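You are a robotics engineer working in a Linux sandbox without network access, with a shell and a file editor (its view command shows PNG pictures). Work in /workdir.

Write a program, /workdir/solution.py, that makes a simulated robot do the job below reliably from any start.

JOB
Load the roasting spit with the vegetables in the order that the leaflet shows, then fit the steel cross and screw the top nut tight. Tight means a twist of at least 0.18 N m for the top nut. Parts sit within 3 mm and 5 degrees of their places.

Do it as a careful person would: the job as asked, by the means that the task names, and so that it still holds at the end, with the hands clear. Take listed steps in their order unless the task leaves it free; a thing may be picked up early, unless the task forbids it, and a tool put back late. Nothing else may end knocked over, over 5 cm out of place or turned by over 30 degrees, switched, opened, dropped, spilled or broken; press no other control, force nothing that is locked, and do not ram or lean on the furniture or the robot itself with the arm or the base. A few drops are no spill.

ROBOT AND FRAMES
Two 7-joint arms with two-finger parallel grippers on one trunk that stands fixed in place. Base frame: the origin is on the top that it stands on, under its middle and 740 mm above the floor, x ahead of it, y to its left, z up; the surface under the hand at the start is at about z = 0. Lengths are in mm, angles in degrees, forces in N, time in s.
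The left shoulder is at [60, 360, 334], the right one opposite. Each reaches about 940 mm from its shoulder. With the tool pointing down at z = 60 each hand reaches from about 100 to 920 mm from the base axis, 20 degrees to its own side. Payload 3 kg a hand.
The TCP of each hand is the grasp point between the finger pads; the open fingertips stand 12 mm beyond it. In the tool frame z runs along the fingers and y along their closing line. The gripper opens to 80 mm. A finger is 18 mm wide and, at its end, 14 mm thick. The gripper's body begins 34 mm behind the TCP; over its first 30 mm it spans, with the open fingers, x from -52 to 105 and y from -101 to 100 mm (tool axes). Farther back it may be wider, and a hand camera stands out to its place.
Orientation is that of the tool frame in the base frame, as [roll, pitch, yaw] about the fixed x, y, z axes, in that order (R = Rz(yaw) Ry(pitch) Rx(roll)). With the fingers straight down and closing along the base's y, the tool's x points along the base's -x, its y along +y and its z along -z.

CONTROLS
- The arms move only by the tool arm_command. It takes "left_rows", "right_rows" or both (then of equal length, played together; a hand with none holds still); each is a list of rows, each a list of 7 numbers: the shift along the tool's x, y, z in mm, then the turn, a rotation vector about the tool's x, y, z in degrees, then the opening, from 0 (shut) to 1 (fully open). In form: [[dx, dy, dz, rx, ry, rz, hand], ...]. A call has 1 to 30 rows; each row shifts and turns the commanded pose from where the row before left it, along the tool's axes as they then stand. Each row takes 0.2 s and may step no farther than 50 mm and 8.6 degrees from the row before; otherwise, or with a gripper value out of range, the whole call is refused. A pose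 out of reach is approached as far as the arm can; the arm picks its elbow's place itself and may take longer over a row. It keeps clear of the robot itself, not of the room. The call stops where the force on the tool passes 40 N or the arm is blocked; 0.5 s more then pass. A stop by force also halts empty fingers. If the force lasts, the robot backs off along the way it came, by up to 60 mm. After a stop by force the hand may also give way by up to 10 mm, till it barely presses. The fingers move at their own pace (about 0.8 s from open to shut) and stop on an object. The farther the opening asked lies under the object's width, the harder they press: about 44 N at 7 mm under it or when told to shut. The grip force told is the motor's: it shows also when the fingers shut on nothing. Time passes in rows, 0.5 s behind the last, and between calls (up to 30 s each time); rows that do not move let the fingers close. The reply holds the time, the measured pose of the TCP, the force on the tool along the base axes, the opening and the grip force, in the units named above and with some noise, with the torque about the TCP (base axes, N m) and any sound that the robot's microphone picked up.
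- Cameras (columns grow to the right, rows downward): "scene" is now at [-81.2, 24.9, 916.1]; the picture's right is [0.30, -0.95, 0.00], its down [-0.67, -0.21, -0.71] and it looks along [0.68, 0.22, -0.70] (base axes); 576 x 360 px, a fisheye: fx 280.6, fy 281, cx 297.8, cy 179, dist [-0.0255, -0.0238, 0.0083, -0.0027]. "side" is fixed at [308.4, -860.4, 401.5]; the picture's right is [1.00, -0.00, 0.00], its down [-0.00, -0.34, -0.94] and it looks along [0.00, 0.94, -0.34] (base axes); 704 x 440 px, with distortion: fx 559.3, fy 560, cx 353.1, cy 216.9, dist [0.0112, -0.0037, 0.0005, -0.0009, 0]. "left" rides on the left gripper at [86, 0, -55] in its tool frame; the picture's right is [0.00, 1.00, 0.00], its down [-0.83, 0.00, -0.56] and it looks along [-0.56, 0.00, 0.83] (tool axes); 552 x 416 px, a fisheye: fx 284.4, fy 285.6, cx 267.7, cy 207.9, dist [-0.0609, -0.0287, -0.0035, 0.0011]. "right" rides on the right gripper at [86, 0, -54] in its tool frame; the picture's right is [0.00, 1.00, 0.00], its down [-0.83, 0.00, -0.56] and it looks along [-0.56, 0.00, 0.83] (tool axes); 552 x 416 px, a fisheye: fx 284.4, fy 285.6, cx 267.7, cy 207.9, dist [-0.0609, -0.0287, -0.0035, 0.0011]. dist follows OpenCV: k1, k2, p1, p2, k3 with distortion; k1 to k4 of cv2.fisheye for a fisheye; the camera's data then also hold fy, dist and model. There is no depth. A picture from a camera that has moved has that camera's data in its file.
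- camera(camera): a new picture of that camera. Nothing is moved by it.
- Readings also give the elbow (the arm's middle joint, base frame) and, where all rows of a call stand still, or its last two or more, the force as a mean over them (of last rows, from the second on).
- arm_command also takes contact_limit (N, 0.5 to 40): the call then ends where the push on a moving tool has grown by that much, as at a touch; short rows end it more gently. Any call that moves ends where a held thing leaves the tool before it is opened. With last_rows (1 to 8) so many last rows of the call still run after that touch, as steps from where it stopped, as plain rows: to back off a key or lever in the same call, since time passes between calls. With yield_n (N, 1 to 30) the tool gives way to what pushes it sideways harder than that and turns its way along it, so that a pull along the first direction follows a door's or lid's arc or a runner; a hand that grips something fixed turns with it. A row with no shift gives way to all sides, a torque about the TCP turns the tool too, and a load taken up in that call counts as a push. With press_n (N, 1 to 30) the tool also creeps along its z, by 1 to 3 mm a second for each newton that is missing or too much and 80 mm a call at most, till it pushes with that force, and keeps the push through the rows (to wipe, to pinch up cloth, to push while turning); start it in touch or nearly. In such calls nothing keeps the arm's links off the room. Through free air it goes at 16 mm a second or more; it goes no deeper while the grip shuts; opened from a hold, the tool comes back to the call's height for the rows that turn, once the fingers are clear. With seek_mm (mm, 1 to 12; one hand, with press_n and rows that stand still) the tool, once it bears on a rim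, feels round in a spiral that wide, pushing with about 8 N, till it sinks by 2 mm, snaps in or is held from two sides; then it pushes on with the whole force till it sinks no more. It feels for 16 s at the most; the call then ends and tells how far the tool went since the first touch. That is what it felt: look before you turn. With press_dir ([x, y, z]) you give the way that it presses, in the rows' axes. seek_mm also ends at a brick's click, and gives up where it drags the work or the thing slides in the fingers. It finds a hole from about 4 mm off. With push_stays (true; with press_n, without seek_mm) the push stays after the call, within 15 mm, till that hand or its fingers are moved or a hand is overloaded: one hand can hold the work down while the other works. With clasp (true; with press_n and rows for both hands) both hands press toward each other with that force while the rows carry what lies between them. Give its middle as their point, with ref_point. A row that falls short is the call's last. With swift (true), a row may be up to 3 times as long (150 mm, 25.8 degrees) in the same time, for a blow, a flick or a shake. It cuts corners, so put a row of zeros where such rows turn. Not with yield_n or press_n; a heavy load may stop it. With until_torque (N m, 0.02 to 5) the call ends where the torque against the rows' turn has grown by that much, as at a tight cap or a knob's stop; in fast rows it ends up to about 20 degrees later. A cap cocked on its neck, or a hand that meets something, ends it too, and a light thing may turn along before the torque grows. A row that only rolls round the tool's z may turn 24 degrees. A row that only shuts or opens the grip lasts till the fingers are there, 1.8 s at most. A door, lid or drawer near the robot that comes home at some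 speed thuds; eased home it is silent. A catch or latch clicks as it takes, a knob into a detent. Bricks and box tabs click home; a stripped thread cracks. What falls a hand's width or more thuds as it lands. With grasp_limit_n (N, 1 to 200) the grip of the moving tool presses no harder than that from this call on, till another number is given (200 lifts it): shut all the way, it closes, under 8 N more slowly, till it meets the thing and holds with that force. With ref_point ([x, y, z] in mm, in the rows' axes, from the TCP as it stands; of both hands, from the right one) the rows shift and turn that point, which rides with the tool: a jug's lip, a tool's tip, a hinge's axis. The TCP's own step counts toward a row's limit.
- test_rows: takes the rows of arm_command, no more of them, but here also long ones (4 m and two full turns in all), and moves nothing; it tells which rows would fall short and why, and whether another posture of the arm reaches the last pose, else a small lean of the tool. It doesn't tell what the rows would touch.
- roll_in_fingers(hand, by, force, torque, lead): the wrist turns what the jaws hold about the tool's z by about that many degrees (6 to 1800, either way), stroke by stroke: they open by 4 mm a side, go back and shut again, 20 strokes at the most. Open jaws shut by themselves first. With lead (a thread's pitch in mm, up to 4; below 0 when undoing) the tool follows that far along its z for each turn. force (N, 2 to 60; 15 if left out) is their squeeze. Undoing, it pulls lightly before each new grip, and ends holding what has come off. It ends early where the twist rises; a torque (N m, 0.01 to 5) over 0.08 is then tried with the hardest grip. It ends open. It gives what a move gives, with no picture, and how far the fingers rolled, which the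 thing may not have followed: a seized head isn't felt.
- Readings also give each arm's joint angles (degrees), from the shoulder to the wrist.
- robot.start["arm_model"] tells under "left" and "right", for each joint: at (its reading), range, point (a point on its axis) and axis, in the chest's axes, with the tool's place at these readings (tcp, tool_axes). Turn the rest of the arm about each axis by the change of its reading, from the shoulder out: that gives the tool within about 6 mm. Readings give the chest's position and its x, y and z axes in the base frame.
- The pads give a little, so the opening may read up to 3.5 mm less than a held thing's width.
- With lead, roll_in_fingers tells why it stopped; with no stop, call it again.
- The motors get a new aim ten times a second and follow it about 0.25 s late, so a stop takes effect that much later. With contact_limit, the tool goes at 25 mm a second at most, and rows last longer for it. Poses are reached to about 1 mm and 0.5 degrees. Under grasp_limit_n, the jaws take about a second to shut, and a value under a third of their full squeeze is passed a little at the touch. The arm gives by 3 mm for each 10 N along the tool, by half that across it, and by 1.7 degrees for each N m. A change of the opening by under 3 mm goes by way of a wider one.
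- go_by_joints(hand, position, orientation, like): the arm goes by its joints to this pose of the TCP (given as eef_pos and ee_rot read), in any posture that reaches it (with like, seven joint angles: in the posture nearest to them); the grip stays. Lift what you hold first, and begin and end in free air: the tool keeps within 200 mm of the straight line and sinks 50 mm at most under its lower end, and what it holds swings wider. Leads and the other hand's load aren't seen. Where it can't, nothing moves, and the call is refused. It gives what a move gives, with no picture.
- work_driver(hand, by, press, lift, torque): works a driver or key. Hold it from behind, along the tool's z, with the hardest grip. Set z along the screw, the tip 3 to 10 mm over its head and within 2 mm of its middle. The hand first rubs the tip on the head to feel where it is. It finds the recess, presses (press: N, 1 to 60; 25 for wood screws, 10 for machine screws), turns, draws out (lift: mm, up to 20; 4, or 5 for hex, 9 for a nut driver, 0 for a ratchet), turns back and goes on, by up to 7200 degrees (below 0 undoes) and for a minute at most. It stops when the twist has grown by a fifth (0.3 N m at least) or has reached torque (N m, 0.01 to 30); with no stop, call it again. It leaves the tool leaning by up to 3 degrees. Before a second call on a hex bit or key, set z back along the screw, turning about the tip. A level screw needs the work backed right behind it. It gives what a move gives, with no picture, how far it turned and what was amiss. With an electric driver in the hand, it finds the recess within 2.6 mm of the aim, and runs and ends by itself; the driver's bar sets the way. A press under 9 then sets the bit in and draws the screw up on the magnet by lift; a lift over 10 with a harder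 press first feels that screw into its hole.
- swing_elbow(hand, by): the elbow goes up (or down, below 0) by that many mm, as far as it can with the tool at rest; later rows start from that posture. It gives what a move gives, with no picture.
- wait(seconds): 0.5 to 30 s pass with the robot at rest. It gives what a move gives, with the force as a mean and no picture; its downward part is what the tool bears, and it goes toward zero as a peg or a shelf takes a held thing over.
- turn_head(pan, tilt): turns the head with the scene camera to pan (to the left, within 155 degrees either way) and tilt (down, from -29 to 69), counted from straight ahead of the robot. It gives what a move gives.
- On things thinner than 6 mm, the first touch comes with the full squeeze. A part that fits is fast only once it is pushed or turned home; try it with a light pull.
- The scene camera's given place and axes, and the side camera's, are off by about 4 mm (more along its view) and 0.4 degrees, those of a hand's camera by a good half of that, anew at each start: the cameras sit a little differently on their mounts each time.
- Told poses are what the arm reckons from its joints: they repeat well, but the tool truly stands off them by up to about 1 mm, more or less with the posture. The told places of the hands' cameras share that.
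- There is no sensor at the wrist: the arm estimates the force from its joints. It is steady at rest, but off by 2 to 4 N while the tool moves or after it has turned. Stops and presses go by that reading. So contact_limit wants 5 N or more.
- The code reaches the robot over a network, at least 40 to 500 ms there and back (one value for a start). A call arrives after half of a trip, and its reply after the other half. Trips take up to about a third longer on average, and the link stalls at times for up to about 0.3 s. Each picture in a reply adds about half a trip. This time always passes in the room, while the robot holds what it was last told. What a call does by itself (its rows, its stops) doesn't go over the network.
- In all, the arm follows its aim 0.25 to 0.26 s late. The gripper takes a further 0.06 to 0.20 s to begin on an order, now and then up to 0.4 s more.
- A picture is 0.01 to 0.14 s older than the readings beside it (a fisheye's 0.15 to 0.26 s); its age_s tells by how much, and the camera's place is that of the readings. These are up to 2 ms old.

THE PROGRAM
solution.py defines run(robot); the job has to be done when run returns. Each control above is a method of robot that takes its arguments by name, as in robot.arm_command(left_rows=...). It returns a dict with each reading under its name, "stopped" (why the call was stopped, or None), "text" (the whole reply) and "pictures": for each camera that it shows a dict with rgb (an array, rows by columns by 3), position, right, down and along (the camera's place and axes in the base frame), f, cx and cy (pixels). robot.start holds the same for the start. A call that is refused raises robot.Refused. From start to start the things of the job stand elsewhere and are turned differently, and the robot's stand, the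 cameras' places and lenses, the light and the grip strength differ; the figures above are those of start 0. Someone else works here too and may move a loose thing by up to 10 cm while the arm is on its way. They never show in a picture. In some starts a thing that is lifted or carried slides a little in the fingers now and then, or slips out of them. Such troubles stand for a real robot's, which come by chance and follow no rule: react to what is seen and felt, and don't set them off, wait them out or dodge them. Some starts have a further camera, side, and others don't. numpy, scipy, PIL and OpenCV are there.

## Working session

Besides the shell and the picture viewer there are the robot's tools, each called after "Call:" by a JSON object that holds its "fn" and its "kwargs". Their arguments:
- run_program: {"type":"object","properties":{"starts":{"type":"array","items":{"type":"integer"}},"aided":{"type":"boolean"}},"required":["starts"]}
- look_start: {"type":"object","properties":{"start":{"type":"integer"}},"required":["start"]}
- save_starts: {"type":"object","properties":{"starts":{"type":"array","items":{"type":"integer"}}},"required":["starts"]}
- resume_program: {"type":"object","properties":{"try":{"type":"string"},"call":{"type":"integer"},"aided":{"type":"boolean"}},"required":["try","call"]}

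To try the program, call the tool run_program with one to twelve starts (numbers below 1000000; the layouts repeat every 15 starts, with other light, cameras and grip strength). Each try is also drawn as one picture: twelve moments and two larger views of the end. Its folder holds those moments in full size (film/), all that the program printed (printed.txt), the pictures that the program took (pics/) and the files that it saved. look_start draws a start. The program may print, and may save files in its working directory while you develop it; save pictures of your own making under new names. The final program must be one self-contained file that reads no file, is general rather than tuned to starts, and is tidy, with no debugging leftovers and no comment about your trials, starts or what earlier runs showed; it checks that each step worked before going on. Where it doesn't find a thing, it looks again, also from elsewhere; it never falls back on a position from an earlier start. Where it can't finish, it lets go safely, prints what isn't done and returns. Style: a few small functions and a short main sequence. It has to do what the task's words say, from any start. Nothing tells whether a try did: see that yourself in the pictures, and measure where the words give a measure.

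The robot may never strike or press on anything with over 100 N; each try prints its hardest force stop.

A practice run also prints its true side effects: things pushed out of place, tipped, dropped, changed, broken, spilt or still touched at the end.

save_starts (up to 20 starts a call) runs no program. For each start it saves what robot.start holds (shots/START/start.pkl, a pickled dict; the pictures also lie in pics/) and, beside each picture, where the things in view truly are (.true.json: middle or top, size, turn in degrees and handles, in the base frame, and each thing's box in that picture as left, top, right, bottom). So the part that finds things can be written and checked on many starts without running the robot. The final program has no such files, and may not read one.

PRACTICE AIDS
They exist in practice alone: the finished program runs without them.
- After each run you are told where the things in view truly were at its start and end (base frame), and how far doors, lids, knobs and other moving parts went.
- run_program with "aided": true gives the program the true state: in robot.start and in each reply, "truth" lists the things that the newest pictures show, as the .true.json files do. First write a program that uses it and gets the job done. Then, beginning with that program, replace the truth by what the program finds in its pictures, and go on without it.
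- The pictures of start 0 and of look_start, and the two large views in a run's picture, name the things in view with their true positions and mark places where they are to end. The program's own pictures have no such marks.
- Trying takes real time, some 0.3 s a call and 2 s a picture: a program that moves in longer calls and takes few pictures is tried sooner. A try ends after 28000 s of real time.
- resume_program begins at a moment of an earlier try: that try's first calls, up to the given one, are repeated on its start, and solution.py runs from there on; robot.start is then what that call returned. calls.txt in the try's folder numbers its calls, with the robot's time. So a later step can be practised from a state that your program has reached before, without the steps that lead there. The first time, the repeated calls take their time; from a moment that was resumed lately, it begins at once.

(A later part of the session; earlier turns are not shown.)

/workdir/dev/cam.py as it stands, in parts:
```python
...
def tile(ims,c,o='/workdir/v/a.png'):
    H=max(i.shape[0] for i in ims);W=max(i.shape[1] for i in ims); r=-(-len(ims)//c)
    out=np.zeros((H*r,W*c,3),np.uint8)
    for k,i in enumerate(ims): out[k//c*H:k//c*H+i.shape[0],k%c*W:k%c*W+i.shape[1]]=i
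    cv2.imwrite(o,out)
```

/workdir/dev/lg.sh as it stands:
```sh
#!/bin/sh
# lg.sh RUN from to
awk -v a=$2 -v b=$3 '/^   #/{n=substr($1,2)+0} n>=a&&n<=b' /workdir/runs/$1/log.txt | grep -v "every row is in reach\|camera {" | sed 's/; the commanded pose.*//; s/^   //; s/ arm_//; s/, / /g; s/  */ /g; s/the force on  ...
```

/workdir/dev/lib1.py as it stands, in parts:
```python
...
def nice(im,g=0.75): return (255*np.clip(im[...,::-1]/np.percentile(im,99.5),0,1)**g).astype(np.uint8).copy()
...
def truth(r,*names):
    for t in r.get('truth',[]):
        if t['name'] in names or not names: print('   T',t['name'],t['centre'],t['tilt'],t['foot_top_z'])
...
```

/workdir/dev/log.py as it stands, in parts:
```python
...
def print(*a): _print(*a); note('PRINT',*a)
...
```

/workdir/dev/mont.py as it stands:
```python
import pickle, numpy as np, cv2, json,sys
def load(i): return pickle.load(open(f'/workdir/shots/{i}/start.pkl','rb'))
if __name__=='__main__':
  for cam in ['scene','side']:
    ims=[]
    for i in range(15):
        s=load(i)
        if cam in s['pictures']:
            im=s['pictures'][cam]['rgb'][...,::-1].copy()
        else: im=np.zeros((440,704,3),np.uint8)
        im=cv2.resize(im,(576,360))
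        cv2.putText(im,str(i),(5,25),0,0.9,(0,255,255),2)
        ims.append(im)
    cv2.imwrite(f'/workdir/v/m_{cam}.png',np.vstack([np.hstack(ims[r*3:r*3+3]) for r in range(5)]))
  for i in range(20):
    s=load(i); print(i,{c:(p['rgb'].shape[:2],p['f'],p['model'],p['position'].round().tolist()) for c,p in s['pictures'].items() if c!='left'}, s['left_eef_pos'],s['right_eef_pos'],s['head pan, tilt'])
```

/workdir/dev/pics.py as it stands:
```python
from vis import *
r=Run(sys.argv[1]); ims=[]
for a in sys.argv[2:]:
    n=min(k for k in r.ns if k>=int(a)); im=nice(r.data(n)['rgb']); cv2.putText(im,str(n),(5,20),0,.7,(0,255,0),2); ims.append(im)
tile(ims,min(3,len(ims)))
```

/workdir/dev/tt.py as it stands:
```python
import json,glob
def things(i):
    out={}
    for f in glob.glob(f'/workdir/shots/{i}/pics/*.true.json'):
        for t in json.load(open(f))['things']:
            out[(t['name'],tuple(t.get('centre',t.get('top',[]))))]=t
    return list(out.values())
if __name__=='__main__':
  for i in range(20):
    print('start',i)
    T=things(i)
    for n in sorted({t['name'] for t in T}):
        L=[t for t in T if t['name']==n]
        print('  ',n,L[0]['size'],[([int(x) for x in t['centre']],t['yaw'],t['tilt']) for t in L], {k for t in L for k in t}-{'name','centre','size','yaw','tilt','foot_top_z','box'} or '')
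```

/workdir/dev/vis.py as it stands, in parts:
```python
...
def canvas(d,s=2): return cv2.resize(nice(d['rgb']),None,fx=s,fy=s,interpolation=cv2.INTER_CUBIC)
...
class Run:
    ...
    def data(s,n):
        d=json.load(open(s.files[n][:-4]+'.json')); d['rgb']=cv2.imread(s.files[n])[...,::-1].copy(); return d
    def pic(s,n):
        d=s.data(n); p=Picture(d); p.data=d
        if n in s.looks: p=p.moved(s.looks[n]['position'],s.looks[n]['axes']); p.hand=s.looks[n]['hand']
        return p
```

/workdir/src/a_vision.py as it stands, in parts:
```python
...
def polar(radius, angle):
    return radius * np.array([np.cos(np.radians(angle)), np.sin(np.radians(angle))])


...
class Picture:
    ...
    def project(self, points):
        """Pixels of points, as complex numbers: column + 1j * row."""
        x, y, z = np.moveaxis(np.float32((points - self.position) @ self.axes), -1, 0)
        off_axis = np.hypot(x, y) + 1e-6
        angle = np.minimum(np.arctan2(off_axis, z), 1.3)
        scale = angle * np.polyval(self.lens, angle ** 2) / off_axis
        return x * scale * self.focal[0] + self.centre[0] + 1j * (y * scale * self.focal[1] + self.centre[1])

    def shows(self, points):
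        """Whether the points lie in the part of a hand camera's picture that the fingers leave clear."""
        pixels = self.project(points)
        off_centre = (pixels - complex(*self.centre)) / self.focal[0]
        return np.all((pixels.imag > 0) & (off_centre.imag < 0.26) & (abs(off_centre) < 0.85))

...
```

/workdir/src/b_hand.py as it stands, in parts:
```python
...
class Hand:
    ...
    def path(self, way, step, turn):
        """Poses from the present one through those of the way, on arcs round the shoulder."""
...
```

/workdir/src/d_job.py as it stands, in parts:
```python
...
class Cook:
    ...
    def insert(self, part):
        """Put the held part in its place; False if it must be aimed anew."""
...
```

```bash
cd /workdir && cat > dev/hd.py <<'E'
import sys,re,numpy as np,glob
np.set_printoptions(precision=1,suppress=True)
A={}
for f in sorted(glob.glob('/workdir/runs/'+sys.argv[1]+'/log.txt')):
    n=0
    for l in open(f):
        if l.startswith('   #'): n=l.split()[0]
        if l.startswith('held'):
            a,b=[np.array(x.split(),float) for x in re.findall(r'\[(.*?)\]',l)]; q=float(l.split()[-1]); A.setdefault(l.split()[1],[]).append(np.r_[b-a,q*10])
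            if abs(b-a).max()>3.2 or q<.35: print(f.split('/')[-2],n,l.split()[1],a[4],b-a,round(q,2))
for k,v in A.items(): print(k,len(v),np.median(v,0),np.std(v,0))
E
python dev/hd.py '011*'; dev/lg.sh 011_start28 234 237 330;  dev/lg.sh 011_start28 308 311 330; grep -c seek runs/011*/log.txt | grep -v ":0"; grep -H "^seated" runs/011*/log.txt | awk '{if ($(NF-1)<0.4 || $NF!="True") print}' | cut -c1-120; python dev/pics.py 011_start28 239 313 327 382 399 350
```

```text
011_start15 #49 sleeve 0.0 [ 3.4 -0.5 -1.5  0.  -1.8 -0.1] 0.69
011_start15 #481 cross -0.2 [ 1.2  0.1 -0.3  0.   5.1  0.1] 0.32
011_start16 #49 sleeve 0.1 [ 5.5 -0.2 -3.4  0.  -4.  -0. ] 0.59
011_start16 #405 potato 46.2 [-1.   0.  -2.5  0.  -3.2  0.6] 0.36
011_start18 #49 sleeve -0.2 [ 6.3 -0.5 -3.8  0.  -4.2 -0.3] 0.61
011_start19 #49 sleeve -0.1 [ 4.1 -0.2 -1.8  0.  -2.6 -0.2] 0.58
011_start19 #110 skewer 0.1 [ 3.5  0.1 -1.2  0.  -1.2  0.4] 0.56
011_start20 #49 sleeve 0.1 [ 4.7 -0.3 -1.9  0.  -3.   0.4] 0.59
011_start20 #130 skewer 0.0 [ 4.  -0.1 -1.4  0.  -1.6  0.5] 0.54
011_start20 #507 nut -0.2 [-1.  -0.3  1.9  0.   0.4  0.3] 0.1
011_start23 #54 sleeve -0.0 [ 5.8  0.  -3.8  0.  -3.7  0.3] 0.6
011_start23 #180 onion 0.2 [-1.4 -0.  -0.8  0.  -3.9 -1.9] 0.46
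011_start24 #49 sleeve -0.2 [ 6.  -0.1 -2.9  0.  -3.6  0.4] 0.48
011_start26 #102 skewer -0.1 [ 1.4 -0.  -0.5  0.  -3.3 -0.5] 0.69
011_start27 #49 sleeve 0.3 [ 4.2  0.1 -2.2  0.  -2.3  0.3] 0.53
011_start28 #49 sleeve -0.0 [ 6.  -0.2 -3.1  0.  -3.8 -0.2] 0.58
sleeve 12 [ 4.5 -0.2 -2.   0.  -2.8 -0.1  5.9] [1.7 0.2 1.2 0.  1.1 0.3 0.6]
skewer 48 [ 1.   0.   0.2  0.  -0.8  0.1  6.1] [1.2 0.2 1.1 0.  1.2 0.2 0.7]
onion 42 [-1.1  0.   0.4  0.  -0.2  0.1  5.4] [0.7 0.2 0.6 0.  0.7 0.5 0.5]
potato 49 [ 0.1  0.1 -0.3  0.  -0.6  0.3  5.8] [0.8 0.3 0.7 0.  1.  1.2 0.5]
carrot 68 [ 0.5  0.  -0.4  0.  -0.5  0.   6. ] [0.5 0.2 0.5 0.  0.7 0.5 0.4]
cross 11 [0.1 0.1 0.  0.  0.  0.2 4.2] [0.5 0.2 0.4 0.  1.5 0.2 0.5]
nut 9 [-2.1  0.1  1.4  0.   1.4  0.1  5.3] [0.7 0.2 1.1 0.  0.9 0.8 1.7]
#234 438s/733 r [312.0 158.9 29.3] [179.9 0.0 -119.4] F [-0.3 0.5 2.2] Mz 0.0 w 29.8 23.2 q [38 38 24 118 -31 30 24]
INSERT carrot [304.5 34.6 86.2 0.9 0. 0. ] [304.1 34.2 133. 45.9 0. 0. ]
#236 440s/738 r [310.8 139.5 225.2] [-179.4 0.4 -121.3] F [0.3 -0.2 -0.7] Mz 0.06 w 0.0 19.0 q [26 12 38 123 -11 48 12] stopped in row 7 (right hand): the held thing left the tool
PRINT 236 carrot: short: stopped in row 7 (right hand): the held thing left the tool; th
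#237 442s/739 r [311.0 140.5 224.6] [-179.9 0.4 -121.3] F [-0.7 -0.8 -0.6] Mz 0.08 w 18.0 0.1 q [26 12 38 123 -10 47 12]
#308 577s/932 r [342.9 293.3 28.8] [-180.0 -0.1 -163.0] F [2.0 0.7 0.0] Mz -0.09 w 29.8 24.2 q [50 55 20 83 -24 46 62]
INSERT carrot [223.8 -48.8 86.2 0.9 0. 0. ] [223.2 -49.4 133. 45.9 -0.1 0. ]
#310 581s/937 r [290.0 134.1 225.8] [179.8 0.3 -151.8] F [-1.1 -0.1 -1.8] Mz -0.16 w 0.0 18.4 q [32 9 34 126 -7 46 42] heard: thud stopped in row 11 (right hand): the held thing left the tool
PRINT 310 carrot: hort: stopped in row 11 (right hand): the held thing left the tool; th
#311 582s/938 r [290.0 134.0 225.6] [179.8 0.2 -151.9] F [0.8 0.0 -0.1] Mz -0.14 w 18.0 0.0 q [32 9 34 126 -6 46 42]
runs/011_start23/log.txt:1
runs/011_start16/log.txt:seated [ 1.   0.9  0.  -0.4  0.   0. ] 0.3515843261456866 True
runs/011_start19/log.txt:seated [-0.9 -2.1  0.  -0.   0.   0. ] 0.14964485377014392 True
runs/011_start19/log.txt:seated [ 2.2 -1.6  0.  -0.2  0.   0. ] 0.17807910157694215 True
runs/011_start19/log.txt:seated [-0.9 -1.9  0.  -0.1  0.   0. ] 0.14881365455839915 True
runs/011_start19/log.txt:seated [-2.1 -2.3  0.   0.   0.   0. ] 0.16507874525376803 True
runs/011_start19/log.txt:seated [ 0.9 -1.8  0.  -0.2  0.   0. ] 0.18575971469809816 True
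runs/011_start19/log.txt:seated [-2.3 -2.3  0.  -0.   0.   0. ] 0.1762186599173292 True
runs/011_start19/log.txt:seated [3.6 3.  0.  0.  0.  0. ] 0.19200309041394975 False
runs/011_start19/log.txt:seated [-2.1  1.9  0.  -0.1  0.   0. ] 0.0992750260667824 False
runs/011_start19/log.txt:seated [1.5 2.4 0.  0.2 0.  0. ] 0.17355967044670065 False
runs/011_start19/log.txt:seated [3.  3.2 0.  0.1 0.  0. ] 0.109161557018123 False
runs/011_start19/log.txt:seated [-1.5  1.8  0.   0.2  0.   0. ] 0.11939301530596504 False
runs/011_start19/log.txt:seated [ 3.1  3.1  0.  -0.1  0.   0. ] 0.1095748288889669 False
runs/011_start20/log.txt:seated [-0.2  0.9  0.  -0.   0.   0. ] 0.3814046927192687 True
runs/011_start20/log.txt:seated [ 0.9  0.8  0.  -0.4  0.   0. ] 0.38982785653331603 True
runs/011_start21/log.txt:seated [-0.1  0.1  0.  -0.3  0.   0. ] 0.3543218529906991 True
runs/011_start23/log.txt:seated [-1.3 -0.8  0.   0.   0.   0. ] 0.21258157732647243 True
runs/011_start23/log.txt:seated [ 2.3 -0.6  0.   0.1  0.   0. ] 0.19013181786719816 True
runs/011_start23/log.txt:seated [-1.1 -1.1  0.   0.4  0.   0. ] 0.18038887063891895 True
runs/011_start23/log.txt:seated [ 2.2 -0.5  0.   0.   0.   0. ] 0.09362693994957674 False
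runs/011_start23/log.txt:seated [-3.7 -1.   0.   0.2  0.   0. ] 0.12018918246477835 False
runs/011_start23/log.txt:seated [ 3.5  1.2  0.  -0.   0.   0. ] 0.10897369174433501 False
runs/011_start24/log.txt:seated [-1.6 -2.4  0.  -0.   0.   0. ] 0.16249837435359255 True
runs/011_start24/log.txt:seated [ 1.6 -1.7  0.   0.2  0.   0. ] 0.151203844114119 True
runs/011_start24/log.txt:seated [ 1.6 -0.6  0.   0.1  0.   0. ] 0.13570866612814989 False
runs/011_start24/log.txt:seated [1.6 1.3 0.  0.2 0.  0. ] 0.12629527146694652 False
runs/011_start24/log.txt:seated [-1.3 -2.7  0.   0.2  0.   0. ] 0.19572082984614184 True
runs/011_start24/log.txt:seated [-1.5 -3.   0.  -0.1  0.   0. ] 0.16103857952142622 False
runs/011_start24/log.txt:seated [-1.1 -2.7  0.  -0.1  0.   0. ] 0.18019803889902633 True
runs/011_start24/log.txt:seated [ 4.8 -1.7  0.   0.2  0.   0. ] 0.18462420392566356 True
runs/011_start24/log.txt:seated [ 1.  -3.1  0.   0.1  0.   0. ] 0.1854118351010673 False
runs/011_start24/log.txt:seated [1.7 0.8 0.  0.1 0.  0. ] 0.10778769848197159 False
runs/011_start24/log.txt:seated [-1.6  1.3  0.  -0.   0.   0. ] 0.1422012585719762 False
runs/011_start24/log.txt:seated [ 1.9  0.9  0.  -0.1  0.   0. ] 0.11141799351432248 False
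runs/011_start24/log.txt:seated [-0.1  0.3  0.  -0.6  0.   0. ] 0.3703903164818988 True
runs/011_start25/log.txt:seated [ 0.8  1.3  0.  -0.5  0.   0. ] 0.37103142266082206 False
runs/011_start26/log.txt:seated [ 1.2  1.4  0.  -0.6  0.   0. ] 0.3273188655029812 True
runs/011_start27/log.txt:seated [ 1.1 -0.3  0.  -0.1  0.   0. ] 0.35067751181140194 True
runs/011_start28/log.txt:seated [ 1.   1.8  0.  -0.3  0.   0. ] 0.37670028070045497 True
runs/011_start28/log.txt:seated [-0.7  1.5  0.  -0.7  0.   0. ] 0.3994763146175752 True
runs/011_start28/log.txt:seated [-0.6  2.3  0.   0.1  0.   0. ] 0.12640403079462678 False
runs/011_start28/log.txt:seated [-0.6  0.9  0.   0.   0.   0. ] 0.08718143083065158 False
```

View /workdir/v/a.png

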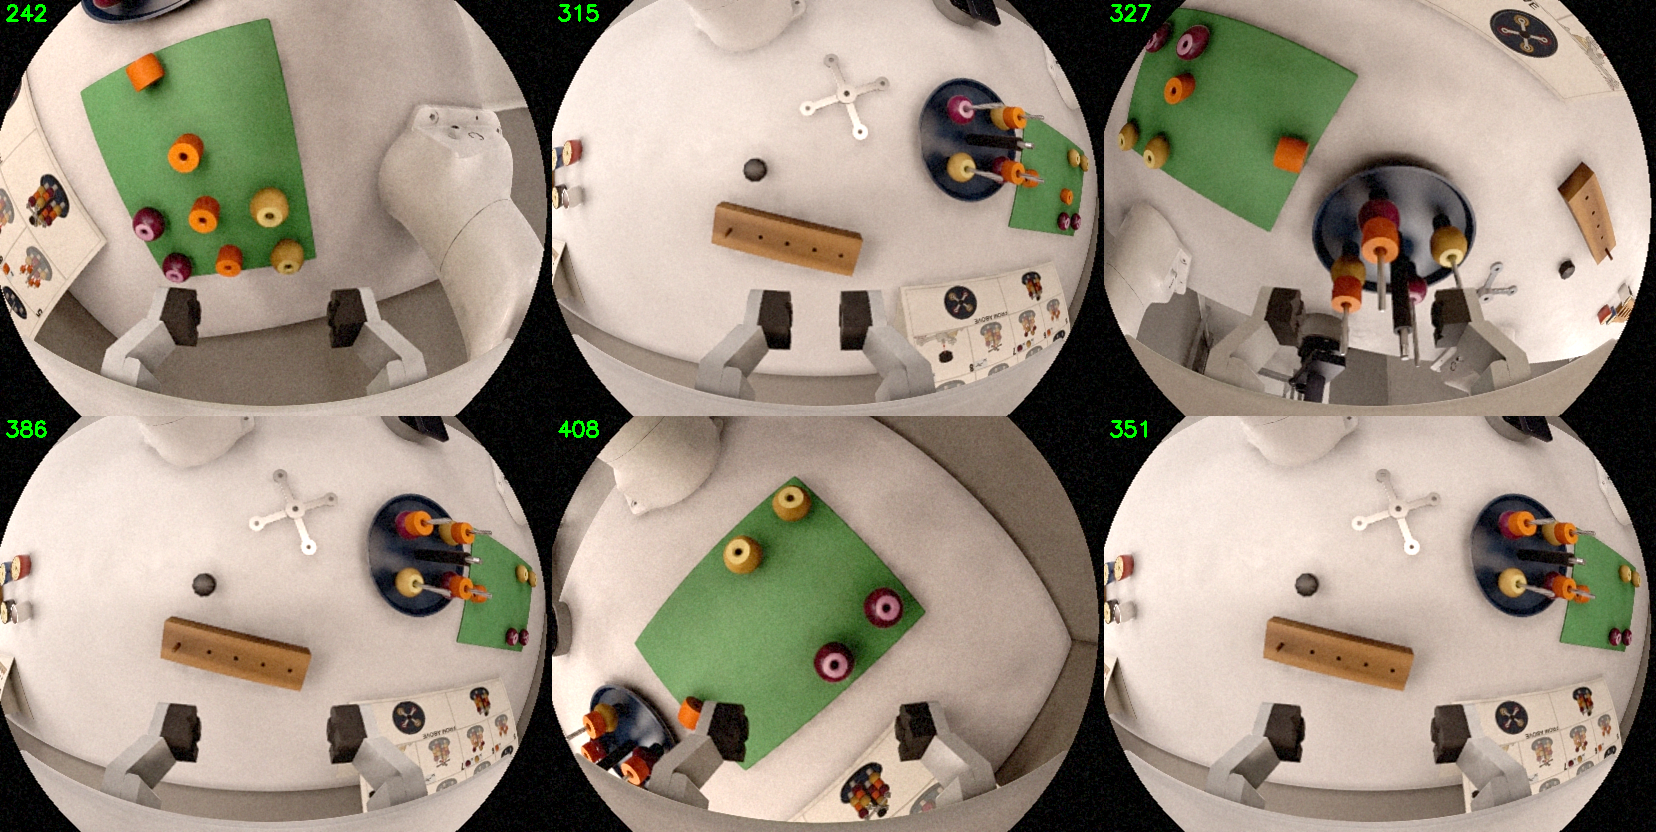

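```bash
cd /workdir && grep -H "contact_limit': \(9\|10\|8\)}.*stopped" runs/011*/log.txt runs/009*/log.txt | sed 's/runs.//; s/.log.txt//; s/ q \[[^]]*\]//; s/(.*//; s/, / /g; s/  */ /g' | cut -c1-170; grep -H thud runs/011*/log.txt | cut -c1-100; n=$(grep seek runs/011_start23/log.txt | awk '{print substr($1,2)}'); dev/lg.sh 011_start23 $((n-10)) $((n+6)) 300; grep -H "fall short" runs/011*/log.txt | sed 's/.*test_rows//; s/row [0-9 ]*//g; s/short by.*//' | sort | uniq -c
```

```text
011_start15: #294 461s/840 arm_ l {'contact_limit': 8} [324.6 309.1 27.7] [-179.9 -12.0 -179.9] F [-1.6 0.9 0.5] Mz 0.06 w 32.0 26.9 stopped in row 6 
011_start15: #420 634s/1104 arm_ l {'contact_limit': 8} [402.3 269.7 31.3] [180.0 0.0 -179.7] F [1.3 0.9 1.6] Mz -0.14 w 37.6 26.8 stopped in row 4 
011_start15: #482 818s/1438 arm_ l {'contact_limit': 8} [383.2 209.1 28.2] [-180.0 0.2 -179.9] F [1.0 -0.6 1.0] Mz -0.01 w 27.7 27.3 stopped in row 4 
011_start15: #526 920s/1598 arm_ r {'contact_limit': 8} [382.2 -474.1 19.2] [179.7 -39.9 90.3] F [-1.1 -0.3 0.2] Mz -0.05 w 32.7 27.2 stopped in row 6 
011_start16: #222 349s/673 arm_ l {'contact_limit': 8} [333.1 255.9 34.8] [-179.9 -23.9 -164.7] F [0.8 0.1 0.7] Mz 0.03 w 35.2 39.3 stopped in row 6 
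011_start16: #321 505s/922 arm_ l {'contact_limit': 8} [331.8 275.2 28.1] [-180.0 -12.1 -165.1] F [-0.5 -0.2 0.3] Mz 0.28 w 29.6 39.0 stopped in row 6 
011_start16: #406 631s/1127 arm_ l {'contact_limit': 8} [294.1 277.4 33.3] [-179.7 -46.2 -135.5] F [-0.2 0.9 2.0] Mz 0.1 w 35.0 38.9 stopped in row 6 
011_start16: #445 701s/1243 arm_ l {'contact_limit': 8} [389.1 275.0 31.6] [179.9 -0.2 179.9] F [0.3 -1.0 0.1] Mz 0.02 w 36.6 38.7 stopped in row 6 
011_start18: #312 547s/959 arm_ l {'contact_limit': 8} [327.8 307.7 27.3] [-179.9 -11.8 179.9] F [0.6 0.5 0.2] Mz 0.07 w 30.4 38.2 stopped in row 6 
011_start18: #385 669s/1134 arm_ l {'contact_limit': 8} [367.8 287.6 32.0] [179.9 -0.1 -164.8] F [-0.2 0.3 -0.5] Mz -0.02 w 38.0 38.9 stopped in row 6 
011_start19: #314 500s/868 arm_ l {'contact_limit': 8} [323.3 301.0 27.6] [-180.0 -23.9 -165.1] F [-0.1 0.8 0.3] Mz -0.15 w 31.5 22.7 stopped in row 6 
011_start19: #413 648s/1094 arm_ l {'contact_limit': 8} [304.0 299.0 33.6] [179.8 -40.0 165.3] F [1.5 0.6 1.7] Mz -0.02 w 35.4 23.3 stopped in row 6 
011_start20: #339 505s/943 arm_ l {'contact_limit': 8} [312.5 299.9 33.4] [-179.9 -24.1 179.8] F [-0.5 -0.8 1.0] Mz 0.09 w 35.6 34.2 stopped in row 6 
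011_start20: #403 592s/1072 arm_ l {'contact_limit': 8} [313.2 299.7 32.3] [-179.9 -24.0 179.9] F [1.0 1.6 1.1] Mz 0.02 w 36.4 35.0 stopped in row 6 
011_start20: #508 771s/1366 arm_ l {'contact_limit': 8} [411.7 -323.7 48.3] [-179.8 1.0 135.4] F [0.1 1.0 3.0] Mz -0.17 w 32.8 35.2 stopped in row 3 
011_start21: #297 478s/841 arm_ l {'contact_limit': 8} [323.1 305.7 29.4] [-179.9 -12.0 179.8] F [0.6 0.2 3.7] Mz 0.0 w 30.1 20.9 stopped in row 6 
011_start21: #429 668s/1136 arm_ l {'contact_limit': 8} [362.8 285.2 32.1] [-180.0 0.0 -179.8] F [-0.5 0.1 0.2] Mz 0.11 w 39.5 20.1 stopped in row 6 
011_start23: #163 313s/557 arm_ l {'contact_limit': 8} [418.2 250.1 22.8] [-180.0 -0.2 165.0] F [0.5 -0.6 1.5] Mz 0.13 w 39.0 31.9 stopped in row 6 
011_start23: #304 568s/905 arm_ l {'contact_limit': 8} [417.2 229.8 19.5] [179.9 0.2 -150.0] F [1.3 1.7 -0.4] Mz 0.09 w 29.9 31.5 stopped in row 6 
011_start23: #335 625s/972 arm_ l {'contact_limit': 8} [417.6 229.2 21.0] [179.9 0.0 -150.1] F [0.5 1.4 0.4] Mz -0.07 w 30.8 31.7 stopped in row 6 
011_start23: #374 700s/1072 arm_ l {'contact_limit': 8} [417.8 228.7 20.0] [-179.9 -0.1 -150.1] F [-1.3 0.5 -1.5] Mz 0.08 w 30.6 31.8 stopped in row 6 
011_start23: #564 1055s/1577 arm_ l {'contact_limit': 8} [418.3 249.0 23.7] [180.0 -0.2 -45.1] F [-0.4 -0.3 -0.3] Mz -0.05 w 38.6 32.3 stopped in row 6 
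011_start23: #684 1281s/1878 arm_ r {'contact_limit': 9} [278.2 268.0 194.6] [179.8 -0.2 -83.6] F [0.1 0.4 0.8] Mz -0.05 w 32.6 32.2 stopped in row 4 
011_start24: #260 423s/723 arm_ l {'contact_limit': 8} [371.0 278.2 20.1] [179.9 -11.9 -179.9] F [-0.5 1.5 -0.3] Mz 0.06 w 30.0 27.7 stopped in row 6 
011_start24: #349 582s/948 arm_ l {'contact_limit': 8} [352.7 300.4 19.8] [-179.8 -24.3 -120.1] F [0.0 -0.2 0.4] Mz -0.09 w 31.7 27.8 stopped in row 6 
011_start24: #493 801s/1258 arm_ l {'contact_limit': 8} [331.9 299.0 25.5] [179.9 -23.8 -150.1] F [-1.0 -0.9 1.3] Mz 0.07 w 37.2 28.1 stopped in row 6 
011_start24: #582 954s/1480 arm_ l {'contact_limit': 8} [250.4 -81.8 18.7] [-179.7 -0.2 134.8] F [0.4 -0.8 0.5] Mz -0.1 w 32.9 27.6 stopped in row 6 
011_start25: #314 534s/911 arm_ l {'contact_limit': 8} [303.4 319.0 28.7] [180.0 -24.0 -164.9] F [-0.2 -1.0 0.3] Mz -0.2 w 31.4 36.0 stopped in row 6 
011_start26: #347 558s/977 arm_ l {'contact_limit': 8} [294.7 279.0 33.0] [-179.9 -40.1 -179.9] F [-0.1 0.0 -0.7] Mz -0.09 w 35.0 33.2 stopped in row 6 
011_start26: #386 629s/1086 arm_ l {'contact_limit': 8} [391.5 278.4 31.1] [179.9 0.0 -165.1] F [0.5 1.7 0.4] Mz 0.31 w 36.7 33.2 stopped in row 6 
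011_start26: #559 931s/1544 arm_ r {'contact_limit': 8} [391.1 -422.8 20.1] [-179.8 -23.9 90.1] F [0.7 -0.4 -0.3] Mz 0.06 w 32.6 32.9 stopped in row 6 
011_start26: #576 958s/1585 arm_ r {'contact_limit': 9} [390.9 -41.6 192.7] [-179.9 0.1 -116.1] F [-0.8 1.9 -1.0] Mz -0.01 w 32.6 33.0 stopped in row 4 
011_start27: #206 336s/623 arm_ l {'contact_limit': 8} [413.9 230.4 23.9] [179.9 0.1 89.9] F [0.5 1.1 0.3] Mz 0.03 w 39.2 38.7 stopped in row 6 
011_start27: #306 497s/872 arm_ l {'contact_limit': 8} [333.3 289.0 28.4] [-179.8 -12.0 120.0] F [-0.2 -0.3 -0.4] Mz 0.42 w 29.7 39.4 stopped in row 6 
011_start27: #347 570s/979 arm_ l {'contact_limit': 8} [316.1 311.0 28.4] [179.9 -23.9 -150.1] F [0.1 0.1 0.8] Mz -0.1 w 31.6 39.3 stopped in row 6 
011_start27: #538 903s/1504 arm_ r {'contact_limit': 8} [297.0 -111.6 19.1] [179.9 -46.4 150.2] F [1.8 -0.2 -0.7] Mz -0.02 w 32.8 39.6 stopped in row 6 
011_start27: #555 927s/1541 arm_ r {'contact_limit': 9} [312.8 89.0 192.5] [179.8 0.0 -99.7] F [0.1 0.1 0.8] Mz 0.2 w 32.5 38.5 stopped in row 4 
011_start28: #489 1014s/1585 arm_ l {'contact_limit': 8} [384.6 272.7 31.0] [-179.9 0.0 -180.0] F [0.2 0.5 0.5] Mz 0.06 w 36.8 23.4 stopped in row 6 
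009_start0: #296 454s/750 arm_ l {'contact_limit': 8} [323.0 309.8 29.5] [-180.0 -12.1 -179.8] F [0.6 1.1 -0.8] Mz 0.08 w 31.6 43.8 stopped in row 6 
009_start0: #351 539s/871 arm_ l {'contact_limit': 8} [304.1 308.2 33.8] [179.9 -32.0 134.9] F [0.2 0.4 1.8] Mz -0.17 w 35.6 44.3 stops so far: 1 the hardest at 40 N stop
009_start2: #329 535s/837 arm_ r {'contact_limit': 8} [302.4 317.6 26.9] [-179.9 -11.9 -105.2] F [-1.8 0.7 1.8] Mz 0.11 w 31.6 40.8 stopped in row 6 
009_start2: #481 775s/1188 arm_ l {'contact_limit': 8} [383.3 276.0 32.7] [-180.0 0.3 -180.0] F [-0.5 -0.5 0.3] Mz -0.03 w 38.6 40.6 stops so far: 7 the hardest at 43 N s
009_start7: #153 286s/447 arm_ l {'contact_limit': 8} [438.6 205.6 22.4] [179.8 0.2 -165.1] F [-0.3 0.0 1.1] Mz -0.1 w 39.2 37.0 stopped in row 6 
009_start7: #300 554s/812 arm_ l {'contact_limit': 8} [439.1 204.5 44.1] [-179.7 0.6 -165.0] F [-0.1 -0.3 4.1] Mz -0.03 w 36.5 36.5 stops so far: 4 the hardest at 40 N st
runs/011_start28/log.txt:   #310 581s/937 arm_ r  [290.0, 134.1, 225.8] [179.8, 0.3, -151.8] F [-1.1
pinpoint [196.8 -74.8 12.3 -1.4 0. 0. ]
#676 1266s/1855 r [197.5 -74.7 61.2] [-180.0 -0.2 -90.9] F [-0.6 -0.2 -1.0] Mz 0.03 w 50.7 0.0 q [45 5 16 169 -13 6 -15]
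#677 1269s/1858 r {'contact_limit': 10} [197.8 -75.1 20.0] [180.0 -0.2 -91.4] F [-0.9 -0.6 0.2] Mz 0.02 w 50.7 0.0 q [61 16 -4 166 -26 -2 -5]
#678 1271s/1860 r [197.8 -75.1 19.9] [180.0 -0.1 -91.4] F [-0.8 -0.3 0.0] Mz 0.01 w 32.8 31.7 q [61 16 -4 166 -26 -2 -5]
load [ 0.3 0. -7.6 0. 0.1 0. ]
#679 1272s/1862 r [196.8 -74.5 20.1] [180.0 -0.1 -91.4] F [-0.5 -0.6 -0.3] Mz 0.01 w 32.8 31.5 q [61 16 -4 166 -26 -2 -5]
INSERT nut [278. 269. 176. 6.4 0. 0. ] [278. 268.7 190.6 96.4 -0.1 0. ]
#681 1278s/1870 r [277.5 269.0 216.4] [179.8 -0.1 -83.6] F [0.7 0.0 -0.1] Mz -0.04 w 32.6 31.8 q [52 29 21 98 -12 56 -18]
held nut [ 0.3 0. -7.6 0. 0.1 0. ] [-2.2 -0. -8.4 0. 2. -1.1] 0.45593502623557314
pan check [-0. 0.4 0. 0. 0. 0. ] 0.33194584181279635
#683 1279s/1874 r [278.0 268.5 201.6] [179.8 -0.1 -83.6] F [0.4 -0.3 0.2] Mz 0.02 w 32.6 32.3 q [53 30 21 99 -12 54 -18]
#684 1281s/1878 r {'contact_limit': 9} [278.2 268.0 194.6] [179.8 -0.2 -83.6] F [0.1 0.4 0.8] Mz -0.05 w 32.6 32.2 q [53 30 21 99 -13 53 -18] stopped in row 4 (right hand): CONTACT
#685 1286s/1893 r {'press_n': 8 'seek_mm': 4} [278.2 267.8 194.5] [179.8 0.5 -83.6] F [1.1 6.0 -2.2] Mz 0.03 w 32.6 31.7 q [52 30 21 100 -13 52 -18] the right tool went since the first touch: [0.0 -0.1 0.0] stopped in row 2 (right hand): it sank and bears again or is held from two sides
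#686 1287s/1897 r {'contact_limit': 9} [278.2 267.9 194.5] [179.9 0.1 -83.6] F [0.6 0.7 5.3] Mz -0.07 w 32.6 32.0 q [52 30 21 99 -13 53 -18]
#687 1288s/1901 r {'press_n': 6} [278.2 267.9 194.5] [-180.0 0.1 -83.6] F [0.6 0.6 5.3] Mz -0.08 w 32.6 32.2 q [52 30 21 99 -13 53 -18]
#688 1354s/2038 roll r {'hand': 'right' 'by': 1080 'force': 20 'torque': 0.3 'lead': 1.25} [277.9 269.2 192.1] [180.0 0.0 146.1] F [4.0 -4.7 -0.1] Mz -0.01 w 51.0 0.0 q [66 29 6 99 -4 52 107] fingers rolled: 1030.0 strokes: 7
#689 1417s/2184 roll r {'hand': 'right' 'by': 1080 'force': 20 'torque': 0.3 'lead': 1.25} [277.9 269.3 188.6] [179.6 -0.4 145.8] F [3.3 -4.7 -0.6] Mz -0.06 w 50.7 0.1 q [65 29 7 100 -4 51 107] fingers rolled: 900.0 strokes: 6
#690 1461s/2291 roll r {'hand': 'right' 'by': 1080 'force': 20 'torque': 0.3 'lead': 1.25} [278.1 269.1 187.4] [-179.4 0.1 2.3] F [-1.3 -0.3 -0.7] Mz -0.12 w 50.4 0.0 q [34 37 43 99 -30 56 -94] fingers rolled: 235.0 strokes: 5 stopped: the twist at the wrist rose to the torque asked for
#691 1462s/2293 r [278.1 269.1 187.4] [-179.4 0.1 2.3] F [-1.3 -0.2 -0.8] Mz -0.09 w 50.4 0.2 q [34 37 43 99 -30 56 -94]
      2  left left hand would fall short: , 8 (: the arm would meet the other arm; 
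      1  left left hand would fall short: , 8, 9 (: the arm would meet the other arm; 
      1  left left hand would fall short: , 9 (: the arm would meet the other arm; 
      2  left left hand would fall short: , 9, 10 (: the arm would meet the other arm; 
     24  right right hand would fall short: (: the arm would meet the other arm; 
     29  right right hand would fall short: , 10, 11 (: the arm would meet the other arm; 
      4  right right hand would fall short: , 11 (: the arm would meet the other arm; 
      3  right right hand would fall short: , 3, 4, 5, 6 (: joint 1 at its end (1 is at the shoulder); 
      6  right right hand would fall short: , 4 (: the arm would meet the other arm; 
      2  right right hand would fall short: , 4, 5 (: the arm would meet the other arm; 
      7  right right hand would fall short: , 5 (: the arm would meet the other arm; 
      5  right right hand would fall short: , 5, 6 (: the arm would meet the other arm; 
      2  right right hand would fall short: , 6 (: the arm would meet the other arm; 
      3  right right hand would fall short: , 6 (: the arm would meet the robot's body; 
      5  right right hand would fall short: , 6, 7 (: the arm would meet the other arm; 
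      6  right right hand would fall short: , 7 (: the arm would meet the robot's body; 
      1  right right hand would fall short: , 8 (: the arm would meet the other arm; 
```

```bash
cd /workdir && cat dev/e9.py | head -50; python - <<'E'
import sys; sys.path.insert(0,'/workdir/dev')
from vis import *
for s in (0,1,3,4):
    r=Run(f'010_start{s}'); print(s,r.ns[-9:],r.log[-1][0])
    T={}
    for n in r.ns[-9:]:
        for t in r.truth[n]:
            if 'skewer' in t['name'] or 'sleeve' in t['name']: T[tuple(np.round(np.array(t['centre'])/8))]=t
    for t in T.values(): print('  ',t['name'],t['centre'],t.get('yaw'))
print(t)
E
python dev/pics.py 010_start0 $(python -c "
import sys; sys.path.insert(0,'/workdir/dev')
from vis import *
print(*Run('010_start0').ns[-9:-3])")
```

```text
def run(robot):
    cook=Cook(robot); cook.look_round(); rng=np.random.default_rng(int(cook.table.pan[0]))
    for shape in [ONION,CARROT,POTATO,ONION,CARROT,NUT,CROSS,SLEEVE,SKEWER,SKEWER]:
        try: cook.pick(shape)
        except Setback as e: print(e); cook.back_off(); continue
        h=cook.hand; path=h.path(h.route(pose(*cook.table.pan[:2],h.safe_height(),*h.pose[3:]))[:2],45,8); k=int(rng.integers(3,7)); path=path[:k+3]
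        rows=h.rows(path); h.opening=shape.width+20
        for r in rows[h.side+'_rows'][k:]: r[6]=h.opening/80
        note('DROP',shape.name,k); h.pose=path[-1]; h.take_reply(robot.arm_command(**rows)); h.load=None; h.rise()
    for hand, across in (cook.right, -240), (cook.right, 0), (cook.left, 300): cook.survey(cook.use(hand),across)
    h=cook.use(cook.right)
    for dx,dy in (100,-250),(-30,-250),(0,200):
        c=cook.table.pan+pose(dx,dy)
        for yaw in -50,30: h.look_from(h.view(c,h.bearing(c)+yaw,t) for t in(0,-35))
    h.park()
0 [166, 169, 173, 177, 180, 183, 186, 189, 192] 193
   post sleeve [603.0, -315.0, 9.0] -141.0
   skewer [422.0, -230.0, 81.0] -89.0
   skewer [423.0, -270.0, 81.0] -89.0
   skewer [345.0, -310.0, 23.0] -92.0
   skewer [339.0, -307.0, 3.0] 35.0
1 [155, 158, 162, 166, 169, 172, 175, 178, 181] 182
   post sleeve [400.0, -325.0, 101.0] -95.0
   skewer [410.0, -235.0, 81.0] -97.0
   skewer [405.0, -275.0, 81.0] -97.0
   skewer [401.0, -310.0, 81.0] -97.0
   skewer [308.0, -341.0, 3.0] 134.0
3 [166, 169, 173, 177, 180, 183, 186, 189, 192] 193
   post sleeve [491.0, -354.0, 28.0] -102.0
   skewer [389.0, -191.0, 81.0] -82.0
   skewer [390.0, -230.0, 81.0] -86.0
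   skewer [322.0, -286.0, 3.0] 158.0
   skewer [420.0, -260.0, 37.0] 9.0
4 [168, 171, 175, 179, 182, 185, 188, 191, 194] 195
   post sleeve [488.0, -194.0, 9.0] -176.0
   skewer [426.0, -93.0, 81.0] -91.0
   skewer [426.0, -133.0, 81.0] -91.0
   skewer [346.0, -171.0, 23.0] -77.0
   skewer [352.0, -233.0, 24.0] -65.0
{'name': 'skewer', 'centre': [352.0, -233.0, 24.0], 'size': [6.0, 6.0, 150.0], 'yaw': -65.0, 'tilt': 107, 'foot_top_z': [-1.0, 48.0]}
```

View /workdir/v/a.png

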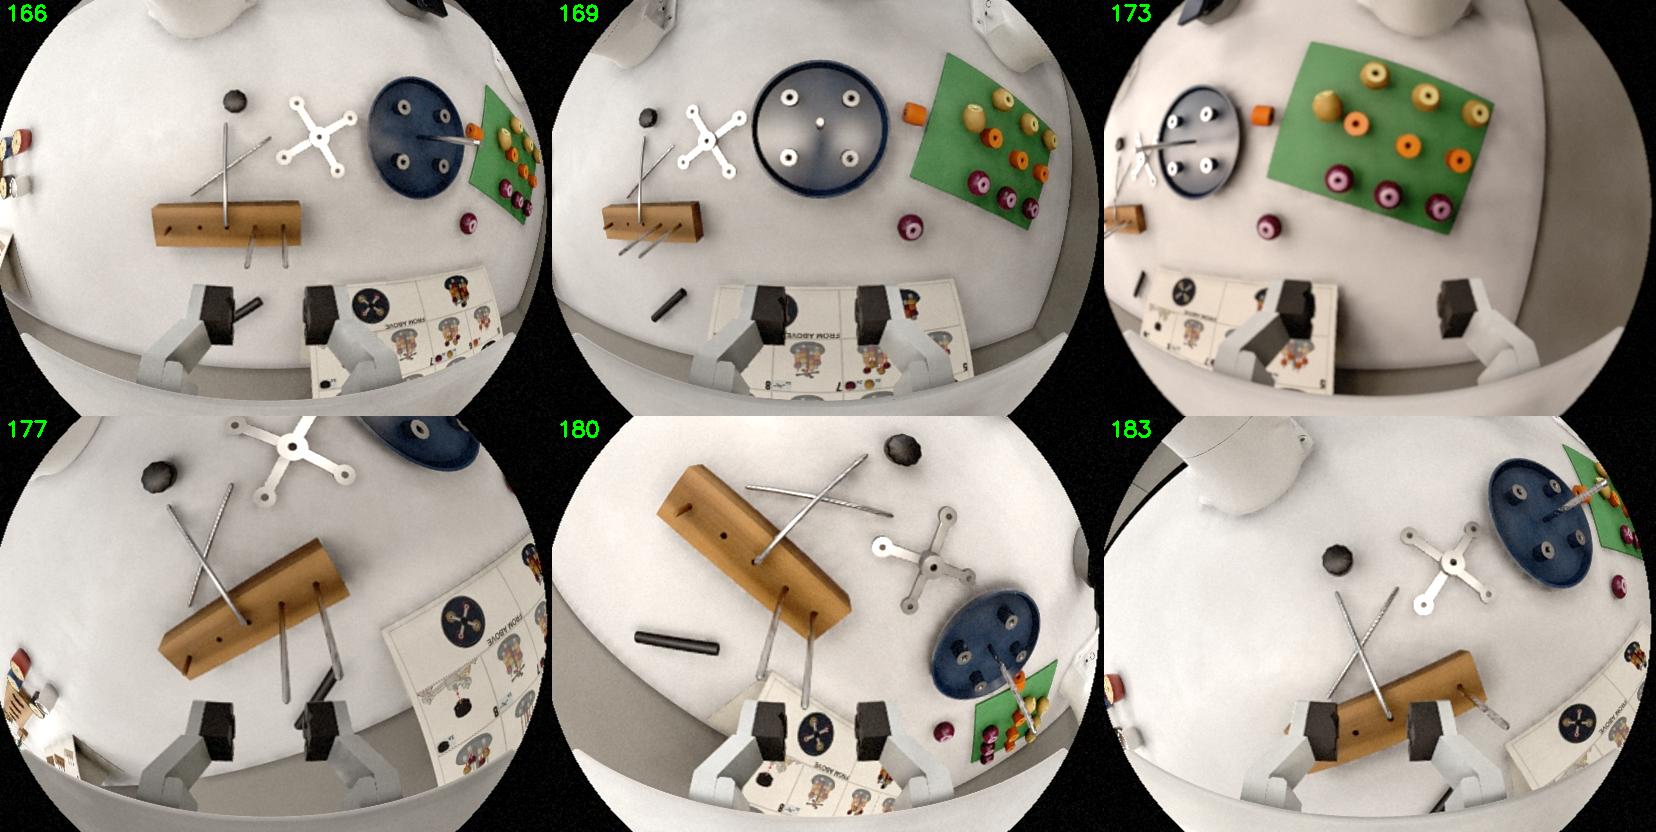

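```bash
cd /workdir && python - <<'E'
import sys; sys.path.insert(0,'/workdir/dev')
from vis import *
r=Run('010_start0'); ims=[]
ims.append(canvas(r.data(177),3)[55*3:55*3+450,140*3:140*3+450])
r=Run('011_start26')
L=open(r.d+'/log.txt').read().split('\n')
ns=[int(L[i-1].split()[0][1:]) for i,l in enumerate(L) if l.startswith(('held sk','held sl'))]
for n in ns[:2]: ims.append(canvas(r.data(n),2)[330:780,310:760])
tile(ims,3)
E
```

```text
(no output)
```

View /workdir/v/a.png

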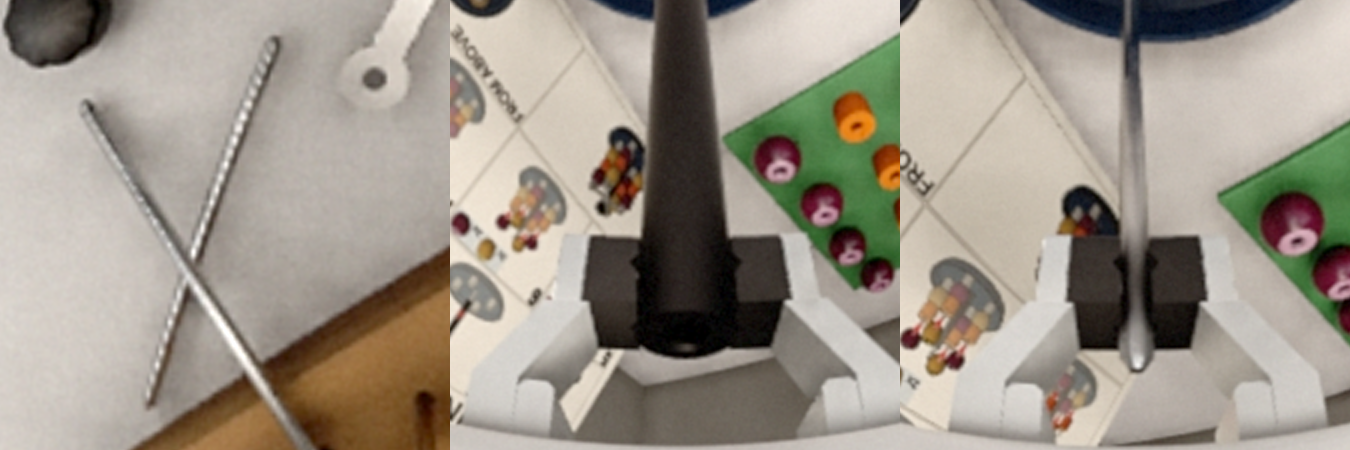

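```bash
cd /workdir && python - <<'E'
import sys; sys.path.insert(0,'/workdir/dev')
from vis import *
ims=[]
def crop(r,n,x,y): ims.append(canvas(r.data(n),8)[(y-14)*8:(y+14)*8,(x-14)*8:(x+14)*8].copy())
r=Run('010_start0')
crop(r,177,231,70); crop(r,177,190,186); crop(r,177,169,91); crop(r,177,247,205)
crop(r,180,337,99); crop(r,180,197,71); crop(r,180,313,40); crop(r,180,205,144)
for s,c,yaw in((1,(308,-341,3),134),(3,(322,-286,3),158),(3,(420,-260,37),9)):
    r=Run(f'010_start{s}')
    for e in(1,-1):
        p=np.array(c)+e*np.r_[polar(72,yaw+90),0]
        ns=sorted([n for n in r.ns[-6:] if r.pic(n).shows(p[None])],key=lambda n:np.linalg.norm(r.pic(n).position-p))
        q=r.pic(ns[0]).project(p); crop(r,ns[0],int(q.real),max(int(q.imag),14))
tile(ims,8)
E
```

```text
(no output)
```

View /workdir/v/a.png

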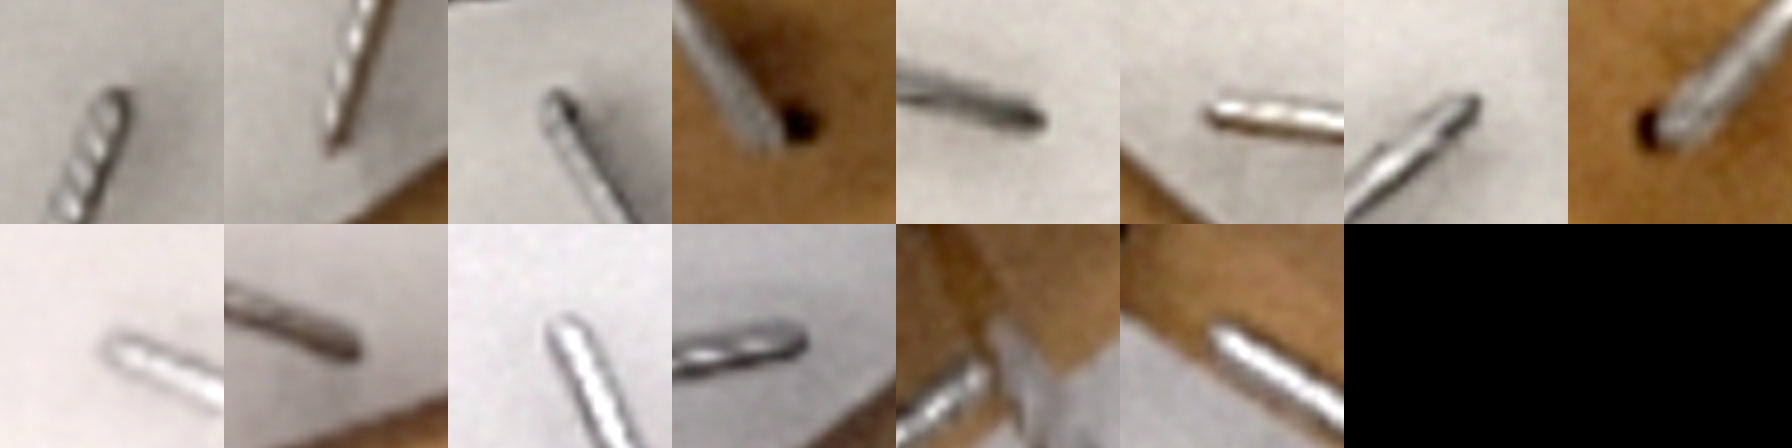

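```bash
cd /workdir && python - <<'E'
import sys; sys.path.insert(0,'/workdir/dev')
from vis import *
ims=[]
for s in (15,19,20,23,24,27):
    r=Run(f'011_start{s}'); ims.append(nice(r.data(r.ns[0])['rgb']))
tile(ims,3)
E
```

```text
(no output)
```

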